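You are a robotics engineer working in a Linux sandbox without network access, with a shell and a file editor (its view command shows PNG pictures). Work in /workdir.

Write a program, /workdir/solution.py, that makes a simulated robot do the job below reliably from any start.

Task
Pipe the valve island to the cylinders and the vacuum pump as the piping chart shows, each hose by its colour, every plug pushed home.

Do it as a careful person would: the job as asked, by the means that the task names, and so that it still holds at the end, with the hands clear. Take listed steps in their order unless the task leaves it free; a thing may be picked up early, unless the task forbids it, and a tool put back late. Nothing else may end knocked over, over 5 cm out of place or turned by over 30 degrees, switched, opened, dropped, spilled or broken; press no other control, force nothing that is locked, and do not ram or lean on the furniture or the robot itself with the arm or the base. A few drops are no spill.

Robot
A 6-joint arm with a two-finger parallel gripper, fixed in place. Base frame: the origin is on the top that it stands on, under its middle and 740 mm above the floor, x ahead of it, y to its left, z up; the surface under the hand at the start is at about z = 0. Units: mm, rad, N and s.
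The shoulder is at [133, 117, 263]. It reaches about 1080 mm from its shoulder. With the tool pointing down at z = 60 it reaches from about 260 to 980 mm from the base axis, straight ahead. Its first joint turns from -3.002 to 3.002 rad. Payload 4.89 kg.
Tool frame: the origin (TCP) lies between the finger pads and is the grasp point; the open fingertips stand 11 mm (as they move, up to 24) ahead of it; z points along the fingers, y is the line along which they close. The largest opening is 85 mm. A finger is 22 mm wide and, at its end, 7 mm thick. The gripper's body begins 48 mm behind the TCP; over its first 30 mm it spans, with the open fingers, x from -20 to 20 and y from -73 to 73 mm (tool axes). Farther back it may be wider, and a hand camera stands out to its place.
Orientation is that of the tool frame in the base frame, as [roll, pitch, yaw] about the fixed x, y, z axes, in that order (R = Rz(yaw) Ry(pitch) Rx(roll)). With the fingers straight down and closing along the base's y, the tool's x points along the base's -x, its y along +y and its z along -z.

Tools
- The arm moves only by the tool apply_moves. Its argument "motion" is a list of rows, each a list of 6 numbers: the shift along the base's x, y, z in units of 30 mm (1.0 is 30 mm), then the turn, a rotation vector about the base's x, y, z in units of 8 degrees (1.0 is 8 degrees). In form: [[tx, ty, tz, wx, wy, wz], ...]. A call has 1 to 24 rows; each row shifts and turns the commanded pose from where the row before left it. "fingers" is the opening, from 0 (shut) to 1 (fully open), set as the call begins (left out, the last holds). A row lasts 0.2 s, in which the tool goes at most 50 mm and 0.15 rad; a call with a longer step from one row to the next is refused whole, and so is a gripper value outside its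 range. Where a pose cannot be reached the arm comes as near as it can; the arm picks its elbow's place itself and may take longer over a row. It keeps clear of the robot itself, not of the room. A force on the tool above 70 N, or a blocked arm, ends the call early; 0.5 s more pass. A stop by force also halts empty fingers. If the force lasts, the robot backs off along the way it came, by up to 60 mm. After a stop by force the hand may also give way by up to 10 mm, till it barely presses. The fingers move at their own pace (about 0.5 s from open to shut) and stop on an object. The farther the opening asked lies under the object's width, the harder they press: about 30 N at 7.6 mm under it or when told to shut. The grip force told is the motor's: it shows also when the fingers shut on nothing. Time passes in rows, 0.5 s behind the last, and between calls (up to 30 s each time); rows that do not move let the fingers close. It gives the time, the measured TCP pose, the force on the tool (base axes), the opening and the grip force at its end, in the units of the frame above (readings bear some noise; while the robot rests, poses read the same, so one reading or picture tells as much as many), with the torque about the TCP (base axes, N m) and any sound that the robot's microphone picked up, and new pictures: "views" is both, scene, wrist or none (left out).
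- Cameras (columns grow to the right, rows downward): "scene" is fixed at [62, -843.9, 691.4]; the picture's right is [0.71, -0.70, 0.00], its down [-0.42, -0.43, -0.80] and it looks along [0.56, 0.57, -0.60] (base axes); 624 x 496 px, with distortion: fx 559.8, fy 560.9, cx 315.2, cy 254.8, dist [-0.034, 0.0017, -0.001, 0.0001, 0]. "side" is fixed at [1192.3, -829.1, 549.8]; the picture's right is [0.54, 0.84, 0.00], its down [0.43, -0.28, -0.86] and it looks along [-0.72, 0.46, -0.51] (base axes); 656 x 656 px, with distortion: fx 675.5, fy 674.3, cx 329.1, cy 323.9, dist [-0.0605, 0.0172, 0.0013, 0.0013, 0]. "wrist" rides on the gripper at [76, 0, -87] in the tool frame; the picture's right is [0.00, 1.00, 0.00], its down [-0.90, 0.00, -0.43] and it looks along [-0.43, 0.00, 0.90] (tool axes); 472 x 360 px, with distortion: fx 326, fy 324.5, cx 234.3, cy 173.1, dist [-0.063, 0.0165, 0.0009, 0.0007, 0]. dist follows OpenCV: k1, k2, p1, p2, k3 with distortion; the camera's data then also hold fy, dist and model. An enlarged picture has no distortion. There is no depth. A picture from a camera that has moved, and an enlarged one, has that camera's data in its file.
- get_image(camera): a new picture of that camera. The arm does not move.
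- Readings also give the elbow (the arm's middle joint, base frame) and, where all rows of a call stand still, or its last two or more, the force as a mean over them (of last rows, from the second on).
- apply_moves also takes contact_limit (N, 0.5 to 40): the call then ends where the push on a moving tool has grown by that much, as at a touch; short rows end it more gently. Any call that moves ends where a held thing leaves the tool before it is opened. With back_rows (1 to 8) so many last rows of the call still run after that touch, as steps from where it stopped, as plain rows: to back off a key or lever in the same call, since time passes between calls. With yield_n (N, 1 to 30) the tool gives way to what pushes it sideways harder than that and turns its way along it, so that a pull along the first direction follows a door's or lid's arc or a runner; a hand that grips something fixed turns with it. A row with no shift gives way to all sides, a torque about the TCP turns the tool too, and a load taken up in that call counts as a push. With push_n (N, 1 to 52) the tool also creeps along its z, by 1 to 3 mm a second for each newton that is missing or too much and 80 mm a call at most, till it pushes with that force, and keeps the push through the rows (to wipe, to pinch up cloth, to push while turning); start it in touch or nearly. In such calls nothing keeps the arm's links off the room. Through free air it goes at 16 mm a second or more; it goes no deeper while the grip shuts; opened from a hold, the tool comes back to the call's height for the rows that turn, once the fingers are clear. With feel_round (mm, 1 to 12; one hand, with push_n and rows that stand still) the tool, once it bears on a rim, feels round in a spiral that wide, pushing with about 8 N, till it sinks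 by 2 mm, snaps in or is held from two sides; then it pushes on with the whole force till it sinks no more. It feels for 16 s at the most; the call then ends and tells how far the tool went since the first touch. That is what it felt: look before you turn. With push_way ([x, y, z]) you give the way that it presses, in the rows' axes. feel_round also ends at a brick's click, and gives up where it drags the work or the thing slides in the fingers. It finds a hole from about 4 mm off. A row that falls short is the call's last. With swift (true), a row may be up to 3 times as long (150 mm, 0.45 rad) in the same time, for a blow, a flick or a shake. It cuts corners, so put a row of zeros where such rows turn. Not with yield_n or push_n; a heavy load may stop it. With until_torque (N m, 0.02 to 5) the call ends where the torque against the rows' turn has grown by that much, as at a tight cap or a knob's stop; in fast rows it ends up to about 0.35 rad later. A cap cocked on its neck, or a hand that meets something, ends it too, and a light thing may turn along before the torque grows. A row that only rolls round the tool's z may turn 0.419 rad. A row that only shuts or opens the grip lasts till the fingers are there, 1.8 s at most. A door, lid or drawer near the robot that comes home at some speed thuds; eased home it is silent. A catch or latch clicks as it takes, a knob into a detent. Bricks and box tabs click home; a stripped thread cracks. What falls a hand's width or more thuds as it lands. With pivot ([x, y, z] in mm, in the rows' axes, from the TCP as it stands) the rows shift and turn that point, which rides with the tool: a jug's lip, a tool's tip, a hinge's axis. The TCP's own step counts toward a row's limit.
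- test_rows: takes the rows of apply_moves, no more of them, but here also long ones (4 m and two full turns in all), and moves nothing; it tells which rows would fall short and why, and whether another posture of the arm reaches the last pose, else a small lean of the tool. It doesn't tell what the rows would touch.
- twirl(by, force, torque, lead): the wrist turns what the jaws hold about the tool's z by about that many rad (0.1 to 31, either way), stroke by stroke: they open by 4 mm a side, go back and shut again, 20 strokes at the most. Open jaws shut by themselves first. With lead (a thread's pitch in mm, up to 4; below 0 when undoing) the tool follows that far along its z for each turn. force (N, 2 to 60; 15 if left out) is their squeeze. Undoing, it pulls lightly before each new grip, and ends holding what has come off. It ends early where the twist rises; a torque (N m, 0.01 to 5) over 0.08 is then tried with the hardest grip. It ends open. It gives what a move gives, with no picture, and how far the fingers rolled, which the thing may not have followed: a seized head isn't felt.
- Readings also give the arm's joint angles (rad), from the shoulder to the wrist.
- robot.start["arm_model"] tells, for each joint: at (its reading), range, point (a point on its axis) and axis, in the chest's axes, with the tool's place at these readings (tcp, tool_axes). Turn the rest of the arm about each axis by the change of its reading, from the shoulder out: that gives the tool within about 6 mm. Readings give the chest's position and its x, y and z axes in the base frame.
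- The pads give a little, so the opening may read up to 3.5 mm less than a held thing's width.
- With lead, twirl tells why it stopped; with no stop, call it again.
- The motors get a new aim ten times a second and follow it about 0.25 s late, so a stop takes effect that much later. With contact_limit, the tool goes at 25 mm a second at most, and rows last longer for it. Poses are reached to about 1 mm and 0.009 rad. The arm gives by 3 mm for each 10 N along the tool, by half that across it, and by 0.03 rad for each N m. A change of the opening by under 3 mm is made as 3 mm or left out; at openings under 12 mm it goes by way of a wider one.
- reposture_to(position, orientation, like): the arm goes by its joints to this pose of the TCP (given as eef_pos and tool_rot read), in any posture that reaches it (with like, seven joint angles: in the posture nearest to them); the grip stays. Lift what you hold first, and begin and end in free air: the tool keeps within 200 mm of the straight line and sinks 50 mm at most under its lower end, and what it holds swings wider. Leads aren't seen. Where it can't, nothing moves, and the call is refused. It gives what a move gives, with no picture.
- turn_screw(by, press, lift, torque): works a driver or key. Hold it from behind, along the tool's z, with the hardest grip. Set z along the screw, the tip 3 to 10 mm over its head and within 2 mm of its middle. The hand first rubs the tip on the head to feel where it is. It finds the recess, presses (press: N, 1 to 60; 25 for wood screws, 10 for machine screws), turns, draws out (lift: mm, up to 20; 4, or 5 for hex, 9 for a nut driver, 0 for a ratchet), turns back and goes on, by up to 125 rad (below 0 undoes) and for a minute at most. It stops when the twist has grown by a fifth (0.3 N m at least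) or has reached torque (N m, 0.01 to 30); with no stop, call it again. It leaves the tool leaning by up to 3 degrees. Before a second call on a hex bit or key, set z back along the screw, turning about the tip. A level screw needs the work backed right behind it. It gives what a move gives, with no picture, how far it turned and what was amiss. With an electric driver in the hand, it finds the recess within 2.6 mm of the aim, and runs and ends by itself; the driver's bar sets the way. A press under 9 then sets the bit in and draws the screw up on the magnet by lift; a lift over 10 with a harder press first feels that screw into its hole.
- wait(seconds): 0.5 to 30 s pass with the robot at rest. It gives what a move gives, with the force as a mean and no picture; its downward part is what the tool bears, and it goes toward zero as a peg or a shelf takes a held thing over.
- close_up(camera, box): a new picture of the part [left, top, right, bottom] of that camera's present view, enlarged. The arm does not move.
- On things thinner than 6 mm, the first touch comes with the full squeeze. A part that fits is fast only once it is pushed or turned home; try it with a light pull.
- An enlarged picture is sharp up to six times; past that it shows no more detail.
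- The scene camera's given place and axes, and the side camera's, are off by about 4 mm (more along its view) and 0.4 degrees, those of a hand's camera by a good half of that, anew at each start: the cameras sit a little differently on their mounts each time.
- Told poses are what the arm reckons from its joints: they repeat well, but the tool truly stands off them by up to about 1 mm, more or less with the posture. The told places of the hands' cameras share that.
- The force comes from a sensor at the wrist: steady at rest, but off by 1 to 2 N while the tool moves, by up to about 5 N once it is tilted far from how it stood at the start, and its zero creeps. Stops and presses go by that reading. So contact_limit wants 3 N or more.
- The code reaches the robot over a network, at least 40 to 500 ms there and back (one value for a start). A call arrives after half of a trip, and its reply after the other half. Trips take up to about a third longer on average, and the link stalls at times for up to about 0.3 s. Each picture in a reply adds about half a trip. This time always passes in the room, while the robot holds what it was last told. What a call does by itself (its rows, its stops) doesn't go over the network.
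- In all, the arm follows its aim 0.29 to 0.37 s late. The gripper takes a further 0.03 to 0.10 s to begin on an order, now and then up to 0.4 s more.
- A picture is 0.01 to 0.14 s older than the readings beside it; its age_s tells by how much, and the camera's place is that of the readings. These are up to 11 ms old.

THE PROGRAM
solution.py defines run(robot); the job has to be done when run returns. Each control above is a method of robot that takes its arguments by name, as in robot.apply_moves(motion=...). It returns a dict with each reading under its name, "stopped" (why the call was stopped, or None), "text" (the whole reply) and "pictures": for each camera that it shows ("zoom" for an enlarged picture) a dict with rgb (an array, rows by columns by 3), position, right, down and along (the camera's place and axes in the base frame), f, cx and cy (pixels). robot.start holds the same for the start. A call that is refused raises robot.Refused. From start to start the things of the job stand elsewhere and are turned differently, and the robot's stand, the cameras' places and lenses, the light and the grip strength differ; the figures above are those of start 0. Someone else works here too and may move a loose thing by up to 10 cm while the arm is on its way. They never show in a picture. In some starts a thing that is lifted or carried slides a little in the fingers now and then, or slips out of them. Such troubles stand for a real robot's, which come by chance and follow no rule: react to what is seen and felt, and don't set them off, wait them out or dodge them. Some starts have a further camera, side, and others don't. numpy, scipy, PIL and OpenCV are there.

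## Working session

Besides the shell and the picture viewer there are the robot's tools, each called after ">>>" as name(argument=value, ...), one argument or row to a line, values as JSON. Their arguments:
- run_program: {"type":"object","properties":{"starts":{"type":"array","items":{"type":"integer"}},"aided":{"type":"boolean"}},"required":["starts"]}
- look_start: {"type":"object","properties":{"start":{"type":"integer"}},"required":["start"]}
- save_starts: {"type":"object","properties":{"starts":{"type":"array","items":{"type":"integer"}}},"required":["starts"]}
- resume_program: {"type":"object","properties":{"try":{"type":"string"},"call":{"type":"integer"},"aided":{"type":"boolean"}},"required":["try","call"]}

Start 0 reads:
time: 0.0
eef_pos: [607.9, -184.9, 339.6]
tool_rot: [3.141, 0.0, 3.142]
contact_force: [0.0, 0.0, 0.0]
wrist_torque: [0.0, 0.0, 0.0]
width: 85.3
grasp_force: 0.0
joint angles: [-0.56, 0.197, 0.0, 1.627, 1.824, 1.571, -0.559]
elbow: [134.0, -37.8, 680.0]
chest position: [0.0, -0.0, 263.1]
chest axes: [[1.0, 0.0, 0.0], [0.0, 1.0, 0.0], [0.0, 0.0, 1.0]]
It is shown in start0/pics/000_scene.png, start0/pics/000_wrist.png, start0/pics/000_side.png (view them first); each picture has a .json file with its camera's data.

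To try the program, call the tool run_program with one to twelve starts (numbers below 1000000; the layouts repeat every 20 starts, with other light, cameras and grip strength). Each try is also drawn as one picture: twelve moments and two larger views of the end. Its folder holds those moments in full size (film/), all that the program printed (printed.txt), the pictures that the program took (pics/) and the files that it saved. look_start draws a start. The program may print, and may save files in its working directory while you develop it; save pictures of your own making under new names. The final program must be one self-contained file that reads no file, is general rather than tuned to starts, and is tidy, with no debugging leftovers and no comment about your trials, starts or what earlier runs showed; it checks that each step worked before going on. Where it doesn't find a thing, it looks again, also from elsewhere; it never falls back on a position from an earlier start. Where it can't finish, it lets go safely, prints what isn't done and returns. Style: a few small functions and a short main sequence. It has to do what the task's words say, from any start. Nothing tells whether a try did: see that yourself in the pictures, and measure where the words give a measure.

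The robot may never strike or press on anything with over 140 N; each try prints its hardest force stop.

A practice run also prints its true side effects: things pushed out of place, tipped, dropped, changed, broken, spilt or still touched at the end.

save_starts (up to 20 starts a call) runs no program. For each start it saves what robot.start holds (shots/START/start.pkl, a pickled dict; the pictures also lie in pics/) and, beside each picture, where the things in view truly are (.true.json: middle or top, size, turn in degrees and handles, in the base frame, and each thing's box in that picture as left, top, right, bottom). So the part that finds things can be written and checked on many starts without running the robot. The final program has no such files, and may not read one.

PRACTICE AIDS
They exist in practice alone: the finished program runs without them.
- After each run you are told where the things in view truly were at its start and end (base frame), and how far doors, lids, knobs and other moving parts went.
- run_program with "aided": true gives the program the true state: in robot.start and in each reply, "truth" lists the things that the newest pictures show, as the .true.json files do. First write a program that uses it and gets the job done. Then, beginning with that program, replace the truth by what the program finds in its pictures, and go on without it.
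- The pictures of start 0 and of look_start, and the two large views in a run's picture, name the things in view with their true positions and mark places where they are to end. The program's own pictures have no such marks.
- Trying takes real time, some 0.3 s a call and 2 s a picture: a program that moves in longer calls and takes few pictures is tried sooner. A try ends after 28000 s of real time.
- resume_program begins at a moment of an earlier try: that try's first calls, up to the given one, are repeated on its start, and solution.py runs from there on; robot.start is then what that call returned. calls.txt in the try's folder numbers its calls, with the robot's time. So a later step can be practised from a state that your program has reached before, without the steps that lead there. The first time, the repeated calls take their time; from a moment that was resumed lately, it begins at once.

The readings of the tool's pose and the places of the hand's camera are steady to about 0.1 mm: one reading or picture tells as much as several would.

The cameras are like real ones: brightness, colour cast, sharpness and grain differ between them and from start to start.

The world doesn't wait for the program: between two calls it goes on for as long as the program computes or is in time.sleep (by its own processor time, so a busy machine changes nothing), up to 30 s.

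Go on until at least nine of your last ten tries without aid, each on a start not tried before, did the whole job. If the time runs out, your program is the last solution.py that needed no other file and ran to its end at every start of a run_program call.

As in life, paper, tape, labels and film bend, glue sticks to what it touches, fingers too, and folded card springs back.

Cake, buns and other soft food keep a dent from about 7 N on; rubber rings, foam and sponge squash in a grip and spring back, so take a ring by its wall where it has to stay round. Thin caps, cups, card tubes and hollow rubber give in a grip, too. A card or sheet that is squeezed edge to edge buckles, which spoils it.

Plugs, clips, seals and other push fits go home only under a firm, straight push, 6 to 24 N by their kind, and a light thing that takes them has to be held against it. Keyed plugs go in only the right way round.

```bash
cd /workdir && ls -laR . | head -50 && cat start0/pics/*.json; nproc; free -g; python3 -c "import cv2, scipy, numpy; print(cv2.__version__, scipy.__version__, numpy.__version__)"
```

```text
.:
total 16
drwxr-xr-x  4 agent agent 4096 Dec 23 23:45 .
drwxr-xr-x 22 root  root  4096 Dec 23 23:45 ..
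drwxr-xr-x  2 agent agent 4096 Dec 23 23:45 pics
drwxr-xr-x  3 agent agent 4096 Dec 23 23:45 start0

./pics:
total 8
drwxr-xr-x 2 agent agent 4096 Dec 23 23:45 .
drwxr-xr-x 4 agent agent 4096 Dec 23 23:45 ..

./start0:
total 12
drwxr-xr-x 3 agent agent 4096 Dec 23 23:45 .
drwxr-xr-x 4 agent agent 4096 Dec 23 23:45 ..
drwxr-xr-x 2 agent agent 4096 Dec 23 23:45 pics

./start0/pics:
total 1316
drwxr-xr-x 2 agent agent   4096 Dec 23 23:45 .
drwxr-xr-x 3 agent agent   4096 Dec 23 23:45 ..
-rw-r--r-- 1 agent agent    271 Jan  1  1970 000_scene.json
-rw-r--r-- 1 agent agent 468836 Jan  1  1970 000_scene.png
-rw-r--r-- 1 agent agent    274 Jan  1  1970 000_side.json
-rw-r--r-- 1 agent agent 575602 Jan  1  1970 000_side.png
-rw-r--r-- 1 agent agent    269 Jan  1  1970 000_wrist.json
-rw-r--r-- 1 agent agent 275401 Jan  1  1970 000_wrist.png
{"position": [62.0, -843.9, 691.4], "right": [0.714, -0.7002, 0.0], "down": [-0.4214, -0.4297, -0.7986], "along": [0.5592, 0.5702, -0.6018], "f": 559.8, "cx": 315.2, "cy": 254.8, "fy": 560.9, "dist": [-0.034, 0.0017, -0.001, 0.0001, 0], "model": "radial", "age_s": 0.049}{"position": [1192.3, -829.1, 549.8], "right": [0.5391, 0.8423, 0.0], "down": [0.4318, -0.2764, -0.8586], "along": [-0.7231, 0.4628, -0.5127], "f": 675.5, "cx": 329.1, "cy": 323.9, "fy": 674.3, "dist": [-0.0605, 0.0172, 0.0013, 0.0013, 0], "model": "radial", "age_s": 0.063}{"position": [531.7, -183.9, 427.1], "right": [0.0003, 1.0, -0.0007], "down": [0.9032, -0.0, 0.4293], "along": [0.4293, -0.0007, -0.9032], "f": 326.0, "cx": 234.3, "cy": 173.1, "fy": 324.5, "dist": [-0.063, 0.0165, 0.0009, 0.0007, 0], "model": "radial", "age_s": 0.021}2
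               total        used        free      shared  buff/cache   available
Mem:               3           0           3           0           0           3
Swap:              0           0           0
4.12.0 1.16.1 2.3.5
```

View /workdir/start0/pics/000_scene.png

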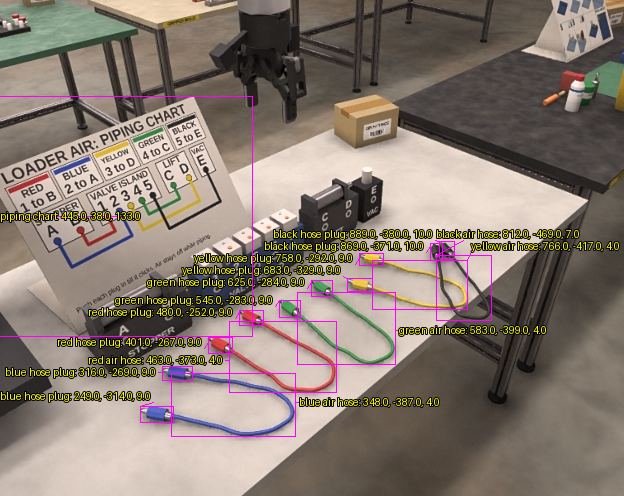

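View /workdir/start0/pics/000_wrist.png

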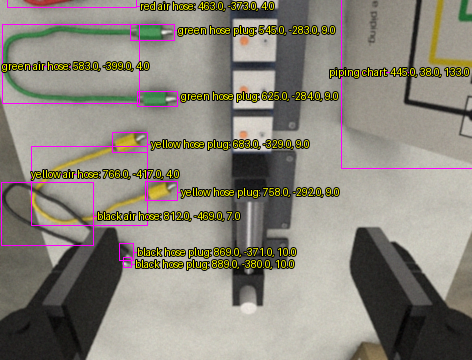

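View /workdir/start0/pics/000_side.png

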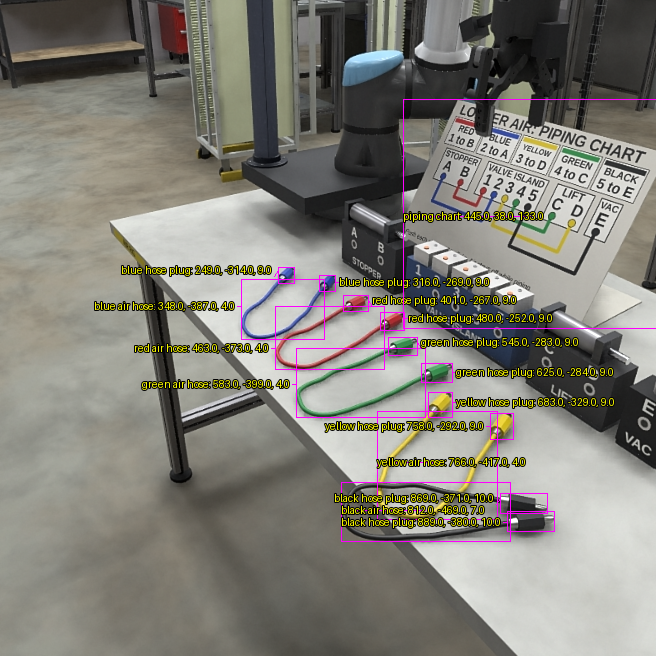

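>>> save_starts(
  starts=[0,1,2,3,4,5,6,7,8,9,10,11,12,13,14,15,16,17,18,19],
)

```text
shots/0: start.pkl, pics/000_scene.true.json, pics/000_wrist.true.json, pics/000_side.true.json
shots/1: start.pkl, pics/000_scene.true.json, pics/000_wrist.true.json, pics/000_side.true.json
shots/2: start.pkl, pics/000_scene.true.json, pics/000_wrist.true.json, pics/000_side.true.json
shots/3: start.pkl, pics/000_scene.true.json, pics/000_wrist.true.json, pics/000_side.true.json
shots/4: start.pkl, pics/000_scene.true.json, pics/000_wrist.true.json, pics/000_side.true.json
shots/5: start.pkl, pics/000_scene.true.json, pics/000_wrist.true.json, pics/000_side.true.json
shots/6: start.pkl, pics/000_scene.true.json, pics/000_wrist.true.json, pics/000_side.true.json
shots/7: start.pkl, pics/000_scene.true.json, pics/000_wrist.true.json, pics/000_side.true.json
shots/8: start.pkl, pics/000_scene.true.json, pics/000_wrist.true.json, pics/000_side.true.json
shots/9: start.pkl, pics/000_scene.true.json, pics/000_wrist.true.json, pics/000_side.true.json
shots/10: start.pkl, pics/000_scene.true.json, pics/000_wrist.true.json, pics/000_side.true.json
shots/11: start.pkl, pics/000_scene.true.json, pics/000_wrist.true.json, pics/000_side.true.json
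shots/12: start.pkl, pics/000_scene.true.json, pics/000_wrist.true.json, pics/000_side.true.json
shots/13: start.pkl, pics/000_scene.true.json, pics/000_wrist.true.json, pics/000_side.true.json
shots/14: start.pkl, pics/000_scene.true.json, pics/000_wrist.true.json, pics/000_side.true.json
shots/15: start.pkl, pics/000_scene.true.json, pics/000_wrist.true.json, pics/000_side.true.json
shots/16: start.pkl, pics/000_scene.true.json, pics/000_wrist.true.json, pics/000_side.true.json
shots/17: start.pkl, pics/000_scene.true.json, pics/000_wrist.true.json, pics/000_side.true.json
shots/18: start.pkl, pics/000_scene.true.json, pics/000_wrist.true.json, pics/000_side.true.json
shots/19: start.pkl, pics/000_scene.true.json, pics/000_wrist.true.json, pics/000_side.true.json
```

```bash
cd /workdir && ls shots/0 shots/0/pics; cat shots/0/pics/000_scene.true.json; python3 -c "
import pickle
d=pickle.load(open('shots/0/start.pkl','rb'))
for k,v in d.items():
    if k=='pictures':
        for c,p in v.items(): print(c,{a:(b.shape if a=='rgb' else b) for a,b in p.items()})
    else: print(k,repr(v))
"
```

```text
shots/0:
pics
start.pkl

shots/0/pics:
000_scene.json
000_scene.png
000_scene.true.json
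000_side.json
000_side.png
000_side.true.json
000_wrist.json
000_wrist.png
000_wrist.true.json
{"time_s": 0.0, "things": [{"name": "blue air hose", "centre": [348.0, -387.0, 4.0], "corners": [[328.0, -287.0, 9.0], [262.0, -332.0, 9.0], [364.0, -455.0, 3.0], [406.0, -434.0, 3.0]], "top_z": 10.0, "box": [171, 373, 295, 436]}, {"name": "blue hose plug", "centre": [249.0, -314.0, 9.0], "size": [19.0, 19.0, 49.0], "yaw": 34.0, "tilt": 90, "foot_top_z": [0.0, 19.0], "box": [140, 406, 173, 422]}, {"name": "blue hose plug", "centre": [316.0, -269.0, 9.0], "size": [19.0, 19.0, 49.0], "yaw": 34.0, "tilt": 90, "foot_top_z": [0.0, 19.0], "box": [162, 366, 192, 380]}, {"name": "red air hose", "centre": [463.0, -373.0, 4.0], "corners": [[484.0, -274.0, 9.0], [406.0, -290.0, 9.0], [451.0, -444.0, 3.0], [503.0, -436.0, 3.0]], "top_z": 10.0, "box": [229, 321, 336, 392]}, {"name": "red hose plug", "centre": [401.0, -267.0, 9.0], "size": [19.0, 19.0, 49.0], "yaw": 11.0, "tilt": 90, "foot_top_z": [0.0, 19.0], "box": [208, 337, 232, 353]}, {"name": "red hose plug", "centre": [480.0, -252.0, 9.0], "size": [19.0, 19.0, 49.0], "yaw": 11.0, "tilt": 90, "foot_top_z": [0.0, 19.0], "box": [239, 310, 263, 325]}, {"name": "green air hose", "centre": [583.0, -399.0, 4.0], "corners": [[545.0, -305.0, 9.0], [554.0, -469.0, 3.0], [605.0, -474.0, 3.0], [625.0, -307.0, 9.0]], "top_z": 10.0, "box": [297, 292, 395, 364]}, {"name": "green hose plug", "centre": [545.0, -283.0, 9.0], "size": [19.0, 19.0, 49.0], "yaw": -1.0, "tilt": 90, "foot_top_z": [0.0, 19.0], "box": [279, 300, 300, 317]}, {"name": "green hose plug", "centre": [625.0, -284.0, 9.0], "size": [19.0, 19.0, 49.0], "yaw": -1.0, "tilt": 90, "foot_top_z": [0.0, 19.0], "box": [311, 280, 332, 296]}, {"name": "yellow air hose", "centre": [766.0, -417.0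, 4.0], "corners": [[767.0, -313.0, 9.0], [691.0, -350.0, 9.0], [776.0, -494.0, 3.0], [817.0, -467.0, 3.0]], "top_z": 10.0, "box": [372, 260, 467, 309]}, {"name": "yellow hose plug", "centre": [683.0, -329.0, 9.0], "size": [19.0, 19.0, 49.0], "yaw": 21.0, "tilt": 90, "foot_top_z": [0.0, 19.0], "box": [347, 278, 372, 291]}, {"name": "yellow hose plug", "centre": [758.0, -292.0, 9.0], "size": [19.0, 19.0, 49.0], "yaw": 23.0, "tilt": 90, "foot_top_z": [0.0, 19.0], "box": [359, 253, 383, 265]}, {"name": "black air hose", "centre": [812.0, -469.0, 7.0], "corners": [[853.0, -386.0, 11.0], [749.0, -511.0, 7.0], [789.0, -542.0, 2.0], [880.0, -401.0, 10.0]], "top_z": 11.0, "box": [436, 255, 491, 320]}, {"name": "black hose plug", "centre": [869.0, -371.0, 10.0], "size": [19.0, 19.0, 49.0], "yaw": -46.0, "tilt": 87, "foot_top_z": [-2.0, 22.0], "box": [430, 243, 442, 260]}, {"name": "black hose plug", "centre": [889.0, -380.0, 10.0], "size": [19.0, 19.0, 49.0], "yaw": -25.0, "tilt": 90, "foot_top_z": [-1.0, 20.0], "box": [439, 241, 454, 258]}, {"name": "piping chart", "centre": [445.0, 38.0, 133.0], "size": [420.0, 193.0, 265.0], "yaw": 4.0, "tilt": 0, "foot_top_z": [0.0, 265.0], "box": [-6, 96, 252, 336]}]}stopped None
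text 'time: 0.0\neef_pos: [607.9, -184.9, 339.6]\ntool_rot: [3.141, 0.0, 3.142]\ncontact_force: [0.0, 0.0, 0.0]\nwrist_torque: [0.0, 0.0, 0.0]\nwidth: 85.3\ngrasp_force: 0.0\njoint angles: [-0.56, 0.197, 0.0, 1.627, 1.824, 1.571, -0.559]\nelbow: [134.0, -37.8, 680.0]\nchest position: [0.0, -0.0, 263.1]\nchest axes: [[1.0, 0.0, 0.0], [0.0, 1.0, 0.0], [0.0, 0.0, 1.0]]'
time 0.0
eef_pos [607.9, -184.9, 339.6]
tool_rot [3.141, 0.0, 3.142]
contact_force [0.0, 0.0, 0.0]
wrist_torque [0.0, 0.0, 0.0]
width 85.3
grasp_force 0.0
joint angles [-0.56, 0.197, 0.0, 1.627, 1.824, 1.571, -0.559]
elbow [134.0, -37.8, 680.0]
chest position [0.0, -0.0, 263.1]
chest axes [[1.0, 0.0, 0.0], [0.0, 1.0, 0.0], [0.0, 0.0, 1.0]]
scene {'position': array([  62. , -843.9,  691.4]), 'right': array([ 0.714 , -0.7002,  0.    ]), 'down': array([-0.4214, -0.4297, -0.7986]), 'along': array([ 0.5592,  0.5702, -0.6018]), 'f': 559.8, 'cx': 315.2, 'cy': 254.8, 'fy': 560.9, 'dist': array([-0.034 ,  0.0017, -0.001 ,  0.0001,  0.    ]), 'model': 'radial', 'age_s': 0.049, 'rgb': (496, 624, 3)}
wrist {'position': array([ 531.7, -183.9,  427.1]), 'right': array([ 3.e-04,  1.e+00, -7.e-04]), 'down': array([ 0.9032, -0.    ,  0.4293]), 'along': array([ 4.293e-01, -7.000e-04, -9.032e-01]), 'f': 326.0, 'cx': 234.3, 'cy': 173.1, 'fy': 324.5, 'dist': array([-0.063 ,  0.0165,  0.0009,  0.0007,  0.    ]), 'model': 'radial', 'age_s': 0.021, 'rgb': (360, 472, 3)}
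side {'position': array([1192.3, -829.1,  549.8]), 'right': array([0.5391, 0.8423, 0.    ]), 'down': array([ 0.4318, -0.2764, -0.8586]), 'along': array([-0.7231,  0.4628, -0.5127]), 'f': 675.5, 'cx': 329.1, 'cy': 323.9, 'fy': 674.3, 'dist': array([-0.0605,  0.0172,  0.0013,  0.0013,  0.    ]), 'model': 'radial', 'age_s': 0.063, 'rgb': (656, 656, 3)}
arm_model {'at': [-0.55938, 0.19687, 0.0, 1.62717, 1.82317, 1.57062, -0.5592], 'range': [[-2.96706, 2.96706], [-1.65806, 1.95477], [0.0, 0.0], [0.03491, 2.86234], [-1.15192, 4.76475], [-2.96706, 2.96706], [-3.05433, 3.05433]], 'point': [[60.0, 0.0, 0.0], [133.2, 117.0, 0.0], [133.2, 117.0, 0.0], [134.1, -38.2, 416.8], [455.8, -239.6, 318.7], [523.2, -131.9, 318.7], [607.9, -184.9, 218.6]], 'axis': [[0.0, 0.0, 1.0], [0.5307, 0.8476, 0.0], [0.0, 0.0, 0.0], [0.5307, 0.8476, 0.0], [-0.5307, -0.8476, 0.0], [-0.8476, 0.5307, 0.0006], [-0.0004, 0.0005, -1.0]], 'slides': [False, False, False, False, False, False, False], 'tcp': [607.9, -184.9, 76.6], 'tool_axes': [[-1.0, 0.0003, 0.0004], [0.0003, 1.0, 0.0005], [-0.0004, 0.0005, -1.0]]}
```

```bash
cd /workdir && mkdir -p tmp && python3 -c "
import pickle, numpy as np, cv2
for s in range(20):
    d=pickle.load(open(f'shots/{s}/start.pkl','rb'))
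    print(s,d['eef_pos'],d['tool_rot'],d['joint angles'] if 'joint angles' in d else '', d.get('chest position'))
    for c,p in d['pictures'].items(): print('   ',c,p['rgb'].shape,np.round(p['position']),np.round(p['along'],2),p['f'],p.get('dist'),p.get('model'))
for g in range(5):
    ims=[]
    for s in range(g*4,g*4+4):
        d=pickle.load(open(f'shots/{s}/start.pkl','rb'))
        im=d['pictures']['scene']['rgb']
        c=np.zeros((660,800,3),np.uint8); h,w=im.shape[:2]; k=min(660/h,800/w); im=cv2.resize(im,None,fx=k,fy=k); c[:im.shape[0],:im.shape[1]]=im[:660,:800]
        cv2.putText(c,str(s),(10,30),0,1,(255,255,0),2)
        ims.append(c)
    cv2.imwrite(f'tmp/sc{g}.png',np.vstack([np.hstack(ims[:2]),np.hstack(ims[2:])])[:,:,::-1])
"
```

```text
0 [607.9, -184.9, 339.6] [3.141, 0.0, 3.142] [-0.56, 0.197, 0.0, 1.627, 1.824, 1.571, -0.559] [0.0, -0.0, 263.1]
    scene (496, 624, 3) [  62. -844.  691.] [ 0.56  0.57 -0.6 ] 559.8 [-0.034   0.0017 -0.001   0.0001  0.    ] radial
    wrist (360, 472, 3) [ 532. -184.  427.] [ 0.43 -0.   -0.9 ] 326.0 [-0.063   0.0165  0.0009  0.0007  0.    ] radial
    side (656, 656, 3) [1192. -829.  550.] [-0.72  0.46 -0.51] 675.5 [-0.0605  0.0172  0.0013  0.0013  0.    ] radial
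1 [547.8, 11.1, 386.8] [3.141, 0.0, -3.141] [-0.255, -0.044, 0.0, 1.765, 1.723, 1.571, -0.257] [0.1, 0.1, 262.8]
    scene (496, 624, 3) [1262. -995.  964.] [-0.59  0.49 -0.64] 652.3 [-0.034   0.0017 -0.001   0.0001  0.    ] radial
    wrist (360, 472, 3) [472.  10. 475.] [ 0.43  0.   -0.9 ] 326.0 [-0.063   0.0165  0.0009  0.0007  0.    ] radial
    side (656, 656, 3) [-218. -649.  523.] [ 0.81  0.36 -0.47] 607.4 [-0.0605  0.0172  0.0013  0.0013  0.    ] radial
2 [614.0, -139.4, 337.1] [-3.141, 0.0, -3.141] [-0.483, 0.182, 0.0, 1.653, 1.834, 1.571, -0.483] [0.1, -0.0, 263.3]
    scene (496, 624, 3) [ -63. -824.  784.] [ 0.57  0.41 -0.71] 519.4 [-0.034   0.0017 -0.001   0.0001  0.    ] radial
    wrist (360, 472, 3) [ 540. -139.  425.] [ 0.43 -0.   -0.9 ] 326.0 [-0.063   0.0165  0.0009  0.0007  0.    ] radial
    side (656, 656, 3) [ -672. -1462.   739.] [ 0.7   0.62 -0.35] 823.9 [-0.0605  0.0172  0.0013  0.0013  0.    ] radial
3 [161.2, -512.0, 307.5] [-3.141, 0.0, 3.142] [-1.635, 0.087, 0.0, 1.841, 1.929, 1.571, -1.637] [0.0, -0.1, 263.1]
    scene (496, 624, 3) [1393. -989.  830.] [-0.7   0.44 -0.56] 652.3 [-0.034   0.0017 -0.001   0.0001  0.    ] radial
    wrist (360, 472, 3) [  84. -511.  395.] [ 0.43  0.   -0.9 ] 326.0 [-0.063   0.0165  0.0009  0.0007  0.    ] radial
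    side (656, 656, 3) [-606. -814.  472.] [ 0.91  0.31 -0.27] 823.9 [-0.0605  0.0172  0.0013  0.0013  0.    ] radial
4 [588.8, -183.9, 326.9] [3.142, 0.0, 3.141] [-0.576, 0.161, 0.0, 1.703, 1.864, 1.571, -0.576] [-0.1, 0.1, 263.1]
    scene (496, 624, 3) [1064. -860.  712.] [-0.63  0.47 -0.62] 576.6 [-0.034   0.0017 -0.001   0.0001  0.    ] radial
    wrist (360, 472, 3) [ 513. -182.  415.] [ 0.43  0.   -0.9 ] 326.0 [-0.063   0.0165  0.0009  0.0007  0.    ] radial
    side (656, 656, 3) [-281. -659.  507.] [ 0.84  0.32 -0.43] 627.4 [-0.0605  0.0172  0.0013  0.0013  0.    ] radial
5 [437.5, -472.3, 333.3] [-3.142, 0.0, -3.141] [-1.121, 0.262, 0.0, 1.562, 1.824, 1.571, -1.121] [0.3, 0.1, 263.1]
    scene (496, 624, 3) [ 995. -652.  898.] [-0.49  0.23 -0.84] 522.2 [-0.034   0.0017 -0.001   0.0001  0.    ] radial
    wrist (360, 472, 3) [ 363. -473.  421.] [ 0.43  0.   -0.9 ] 326.0 [-0.063   0.0165  0.0009  0.0007  0.    ] radial
    side (656, 656, 3) [1540. -897.  675.] [-0.81  0.38 -0.44] 823.9 [-0.0605  0.0172  0.0013  0.0013  0.    ] radial
6 [16.6, -574.0, 302.1] [-3.141, 0.0, 3.141] [-1.881, 0.216, 0.0, 1.703, 1.92, 1.571, -1.881] [-0.0, 0.2, 262.9]
    scene (496, 624, 3) [1214. -940.  976.] [-0.62  0.4  -0.67] 652.3 [-0.034   0.0017 -0.001   0.0001  0.    ] radial
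    wrist (360, 472, 3) [ -58. -574.  390.] [ 0.43  0.   -0.9 ] 326.0 [-0.063   0.0165  0.0009  0.0007  0.    ] radial
    side (656, 656, 3) [ 1673. -1372.   591.] [-0.77  0.58 -0.27] 823.9 [-0.0605  0.0172  0.0013  0.0013  0.    ] radial
7 [438.8, -170.9, 322.5] [-3.142, -0.002, -3.14] [-0.75, -0.192, 0.0, 2.061, 1.869, 1.573, -0.754] [-0.2, 0.0, 262.9]
    scene (496, 624, 3) [-256. -606.  445.] [ 0.87  0.29 -0.4 ] 612.9 [-0.034   0.0017 -0.001   0.0001  0.    ] radial
    wrist (360, 472, 3) [ 364. -169.  410.] [ 0.43  0.   -0.9 ] 326.0 [-0.063   0.0165  0.0009  0.0007  0.    ] radial
    side (656, 656, 3) [ -575. -1325.   860.] [ 0.68  0.59 -0.43] 823.9 [-0.0605  0.0172  0.0013  0.0013  0.    ] radial
8 [485.0, 118.1, 320.8] [-3.142, 0.0, -3.141] [-0.037, -0.124, 0.0, 2.011, 1.887, 1.571, -0.037] [-0.1, -0.0, 262.9]
    scene (496, 624, 3) [1238. -761.  685.] [-0.69  0.38 -0.61] 514.2 [-0.034   0.0017 -0.001   0.0001  0.    ] radial
    wrist (360, 472, 3) [410. 117. 408.] [ 0.43  0.   -0.9 ] 326.0 [-0.063   0.0165  0.0009  0.0007  0.    ] radial
    side (656, 656, 3) [ -97. -861.  500.] [ 0.69  0.59 -0.41] 564.8 [-0.0605  0.0172  0.0013  0.0013  0.    ] radial
9 [620.1, 95.3, 353.2] [3.141, 0.002, 3.141] [-0.07, 0.166, 0.0, 1.63, 1.796, 1.571, -0.07] [0.0, 0.0, 263.0]
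    scene (496, 624, 3) [1227. -786. 1215.] [-0.48  0.31 -0.82] 652.3 [-0.034   0.0017 -0.001   0.0001  0.    ] radial
    wrist (360, 472, 3) [543.  95. 441.] [ 0.43 -0.   -0.9 ] 326.0 [-0.063   0.0165  0.0009  0.0007  0.    ] radial
    side (656, 656, 3) [1318. -835.  472.] [-0.79  0.48 -0.38] 590.0 [-0.0605  0.0172  0.0013  0.0013  0.    ] radial
10 [554.2, 165.3, 329.1] [-3.142, 0.0, -3.141] [0.063, 0.068, 0.0, 1.803, 1.871, 1.571, 0.063] [0.1, 0.1, 263.0]
    scene (496, 624, 3) [-232. -647.  464.] [ 0.85  0.41 -0.34] 632.3 [-0.034   0.0017 -0.001   0.0001  0.    ] radial
    wrist (360, 472, 3) [480. 165. 417.] [ 0.43  0.   -0.9 ] 326.0 [-0.063   0.0165  0.0009  0.0007  0.    ] radial
    side (656, 656, 3) [-864. -994.  667.] [ 0.85  0.44 -0.3 ] 823.9 [-0.0605  0.0172  0.0013  0.0013  0.    ] radial
11 [236.9, -366.5, 342.8] [-3.142, 0.0, 3.14] [-1.457, -0.23, 0.0, 2.037, 1.808, 1.571, -1.456] [0.3, 0.2, 263.0]
    scene (496, 624, 3) [-244. -709.  496.] [ 0.8   0.4  -0.45] 640.0 [-0.034   0.0017 -0.001   0.0001  0.    ] radial
    wrist (360, 472, 3) [ 161. -368.  431.] [ 0.43  0.   -0.9 ] 326.0 [-0.063   0.0165  0.0009  0.0007  0.    ] radial
    side (656, 656, 3) [1319. -601.  496.] [-0.86  0.29 -0.42] 665.6 [-0.0605  0.0172  0.0013  0.0013  0.    ] radial
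12 [614.7, 45.9, 353.2] [3.142, 0.0, 3.141] [-0.161, 0.138, 0.0, 1.662, 1.799, 1.571, -0.161] [0.0, 0.1, 263.0]
    scene (496, 624, 3) [  46. -763.  864.] [ 0.49  0.4  -0.78] 459.9 [-0.034   0.0017 -0.001   0.0001  0.    ] radial
    wrist (360, 472, 3) [538.  46. 441.] [ 0.43 -0.   -0.9 ] 326.0 [-0.063   0.0165  0.0009  0.0007  0.    ] radial
    side (656, 656, 3) [ -756. -1181.   873.] [ 0.76  0.49 -0.43] 823.9 [-0.0605  0.0172  0.0013  0.0013  0.    ] radial
13 [620.6, 109.2, 353.9] [-3.141, 0.002, 3.141] [-0.044, 0.171, 0.0, 1.621, 1.794, 1.571, -0.044] [-0.0, -0.0, 263.1]
    scene (496, 624, 3) [ -19. -901. 1120.] [ 0.47  0.46 -0.76] 652.3 [-0.034   0.0017 -0.001   0.0001  0.    ] radial
    wrist (360, 472, 3) [545. 111. 442.] [ 0.43  0.   -0.9 ] 326.0 [-0.063   0.0165  0.0009  0.0007  0.    ] radial
    side (656, 656, 3) [-482. -912.  513.] [ 0.83  0.48 -0.3 ] 816.2 [-0.0605  0.0172  0.0013  0.0013  0.    ] radial
14 [77.7, -521.3, 337.1] [-3.142, 0.0, -3.142] [-1.798, 0.065, 0.0, 1.785, 1.85, 1.571, -1.796] [0.2, -0.1, 263.0]
    scene (496, 624, 3) [ -38. -918.  772.] [ 0.6   0.45 -0.67] 555.5 [-0.034   0.0017 -0.001   0.0001  0.    ] radial
    wrist (360, 472, 3) [   0. -521.  425.] [ 0.43 -0.   -0.9 ] 326.0 [-0.063   0.0165  0.0009  0.0007  0.    ] radial
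    side (656, 656, 3) [1679. -848.  537.] [-0.88  0.34 -0.32] 823.9 [-0.0605  0.0172  0.0013  0.0013  0.    ] radial
15 [412.7, -363.4, 290.6] [-3.141, 0.0, 3.141] [-1.068, 0.066, 0.0, 1.909, 1.976, 1.571, -1.07] [-0.0, 0.1, 263.1]
    scene (496, 624, 3) [ 1329. -1078.   830.] [-0.6   0.59 -0.54] 652.3 [-0.034   0.0017 -0.001   0.0001  0.    ] radial
    wrist (360, 472, 3) [ 338. -364.  378.] [ 0.43  0.   -0.9 ] 326.0 [-0.063   0.0165  0.0009  0.0007  0.    ] radial
    side (656, 656, 3) [-219. -588.  502.] [ 0.85  0.31 -0.42] 702.7 [-0.0605  0.0172  0.0013  0.0013  0.    ] radial
16 [642.6, -33.0, 370.2] [-3.141, 0.002, 3.141] [-0.288, 0.194, 0.0, 1.552, 1.747, 1.571, -0.288] [-0.0, 0.0, 263.2]
    scene (496, 624, 3) [ -18. -858.  716.] [ 0.64  0.44 -0.63] 512.2 [-0.034   0.0017 -0.001   0.0001  0.    ] radial
    wrist (360, 472, 3) [567. -34. 458.] [ 0.43  0.   -0.9 ] 326.0 [-0.063   0.0165  0.0009  0.0007  0.    ] radial
    side (656, 656, 3) [1313. -776.  417.] [-0.84  0.41 -0.35] 567.1 [-0.0605  0.0172  0.0013  0.0013  0.    ] radial
17 [56.3, -449.8, 365.5] [3.142, 0.0, -3.141] [-1.881, -0.131, 0.0, 1.897, 1.768, 1.571, -1.881] [0.1, -0.1, 263.0]
    scene (496, 624, 3) [-418. -549.  341.] [ 0.97  0.11 -0.19] 583.1 [-0.034   0.0017 -0.001   0.0001  0.    ] radial
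    wrist (360, 472, 3) [ -18. -450.  453.] [ 0.43  0.   -0.9 ] 326.0 [-0.063   0.0165  0.0009  0.0007  0.    ] radial
    side (656, 656, 3) [ 1416. -1132.   673.] [-0.73  0.53 -0.44] 807.8 [-0.0605  0.0172  0.0013  0.0013  0.    ] radial
18 [409.5, -302.0, 351.0] [-3.14, 0.002, -3.141] [-1.007, -0.093, 0.0, 1.902, 1.812, 1.571, -1.007] [-0.0, -0.2, 262.9]
    scene (496, 624, 3) [-311. -588.  490.] [ 0.87  0.28 -0.4 ] 578.9 [-0.034   0.0017 -0.001   0.0001  0.    ] radial
    wrist (360, 472, 3) [ 333. -303.  439.] [ 0.43 -0.   -0.9 ] 326.0 [-0.063   0.0165  0.0009  0.0007  0.    ] radial
    side (656, 656, 3) [1302. -726.  423.] [-0.85  0.43 -0.32] 616.1 [-0.0605  0.0172  0.0013  0.0013  0.    ] radial
19 [420.1, -349.1, 388.0] [3.141, 0.0, -3.141] [-1.04, -0.01, 0.0, 1.73, 1.719, 1.571, -1.04] [0.0, -0.0, 262.9]
    scene (496, 624, 3) [ -96. -886.  518.] [ 0.75  0.48 -0.45] 627.1 [-0.034   0.0017 -0.001   0.0001  0.    ] radial
    wrist (360, 472, 3) [ 346. -350.  476.] [ 0.43 -0.   -0.9 ] 326.0 [-0.063   0.0165  0.0009  0.0007  0.    ] radial
    side (656, 656, 3) [ 1600. -1103.   638.] [-0.78  0.5  -0.39] 823.9 [-0.0605  0.0172  0.0013  0.0013  0.    ] radial
```

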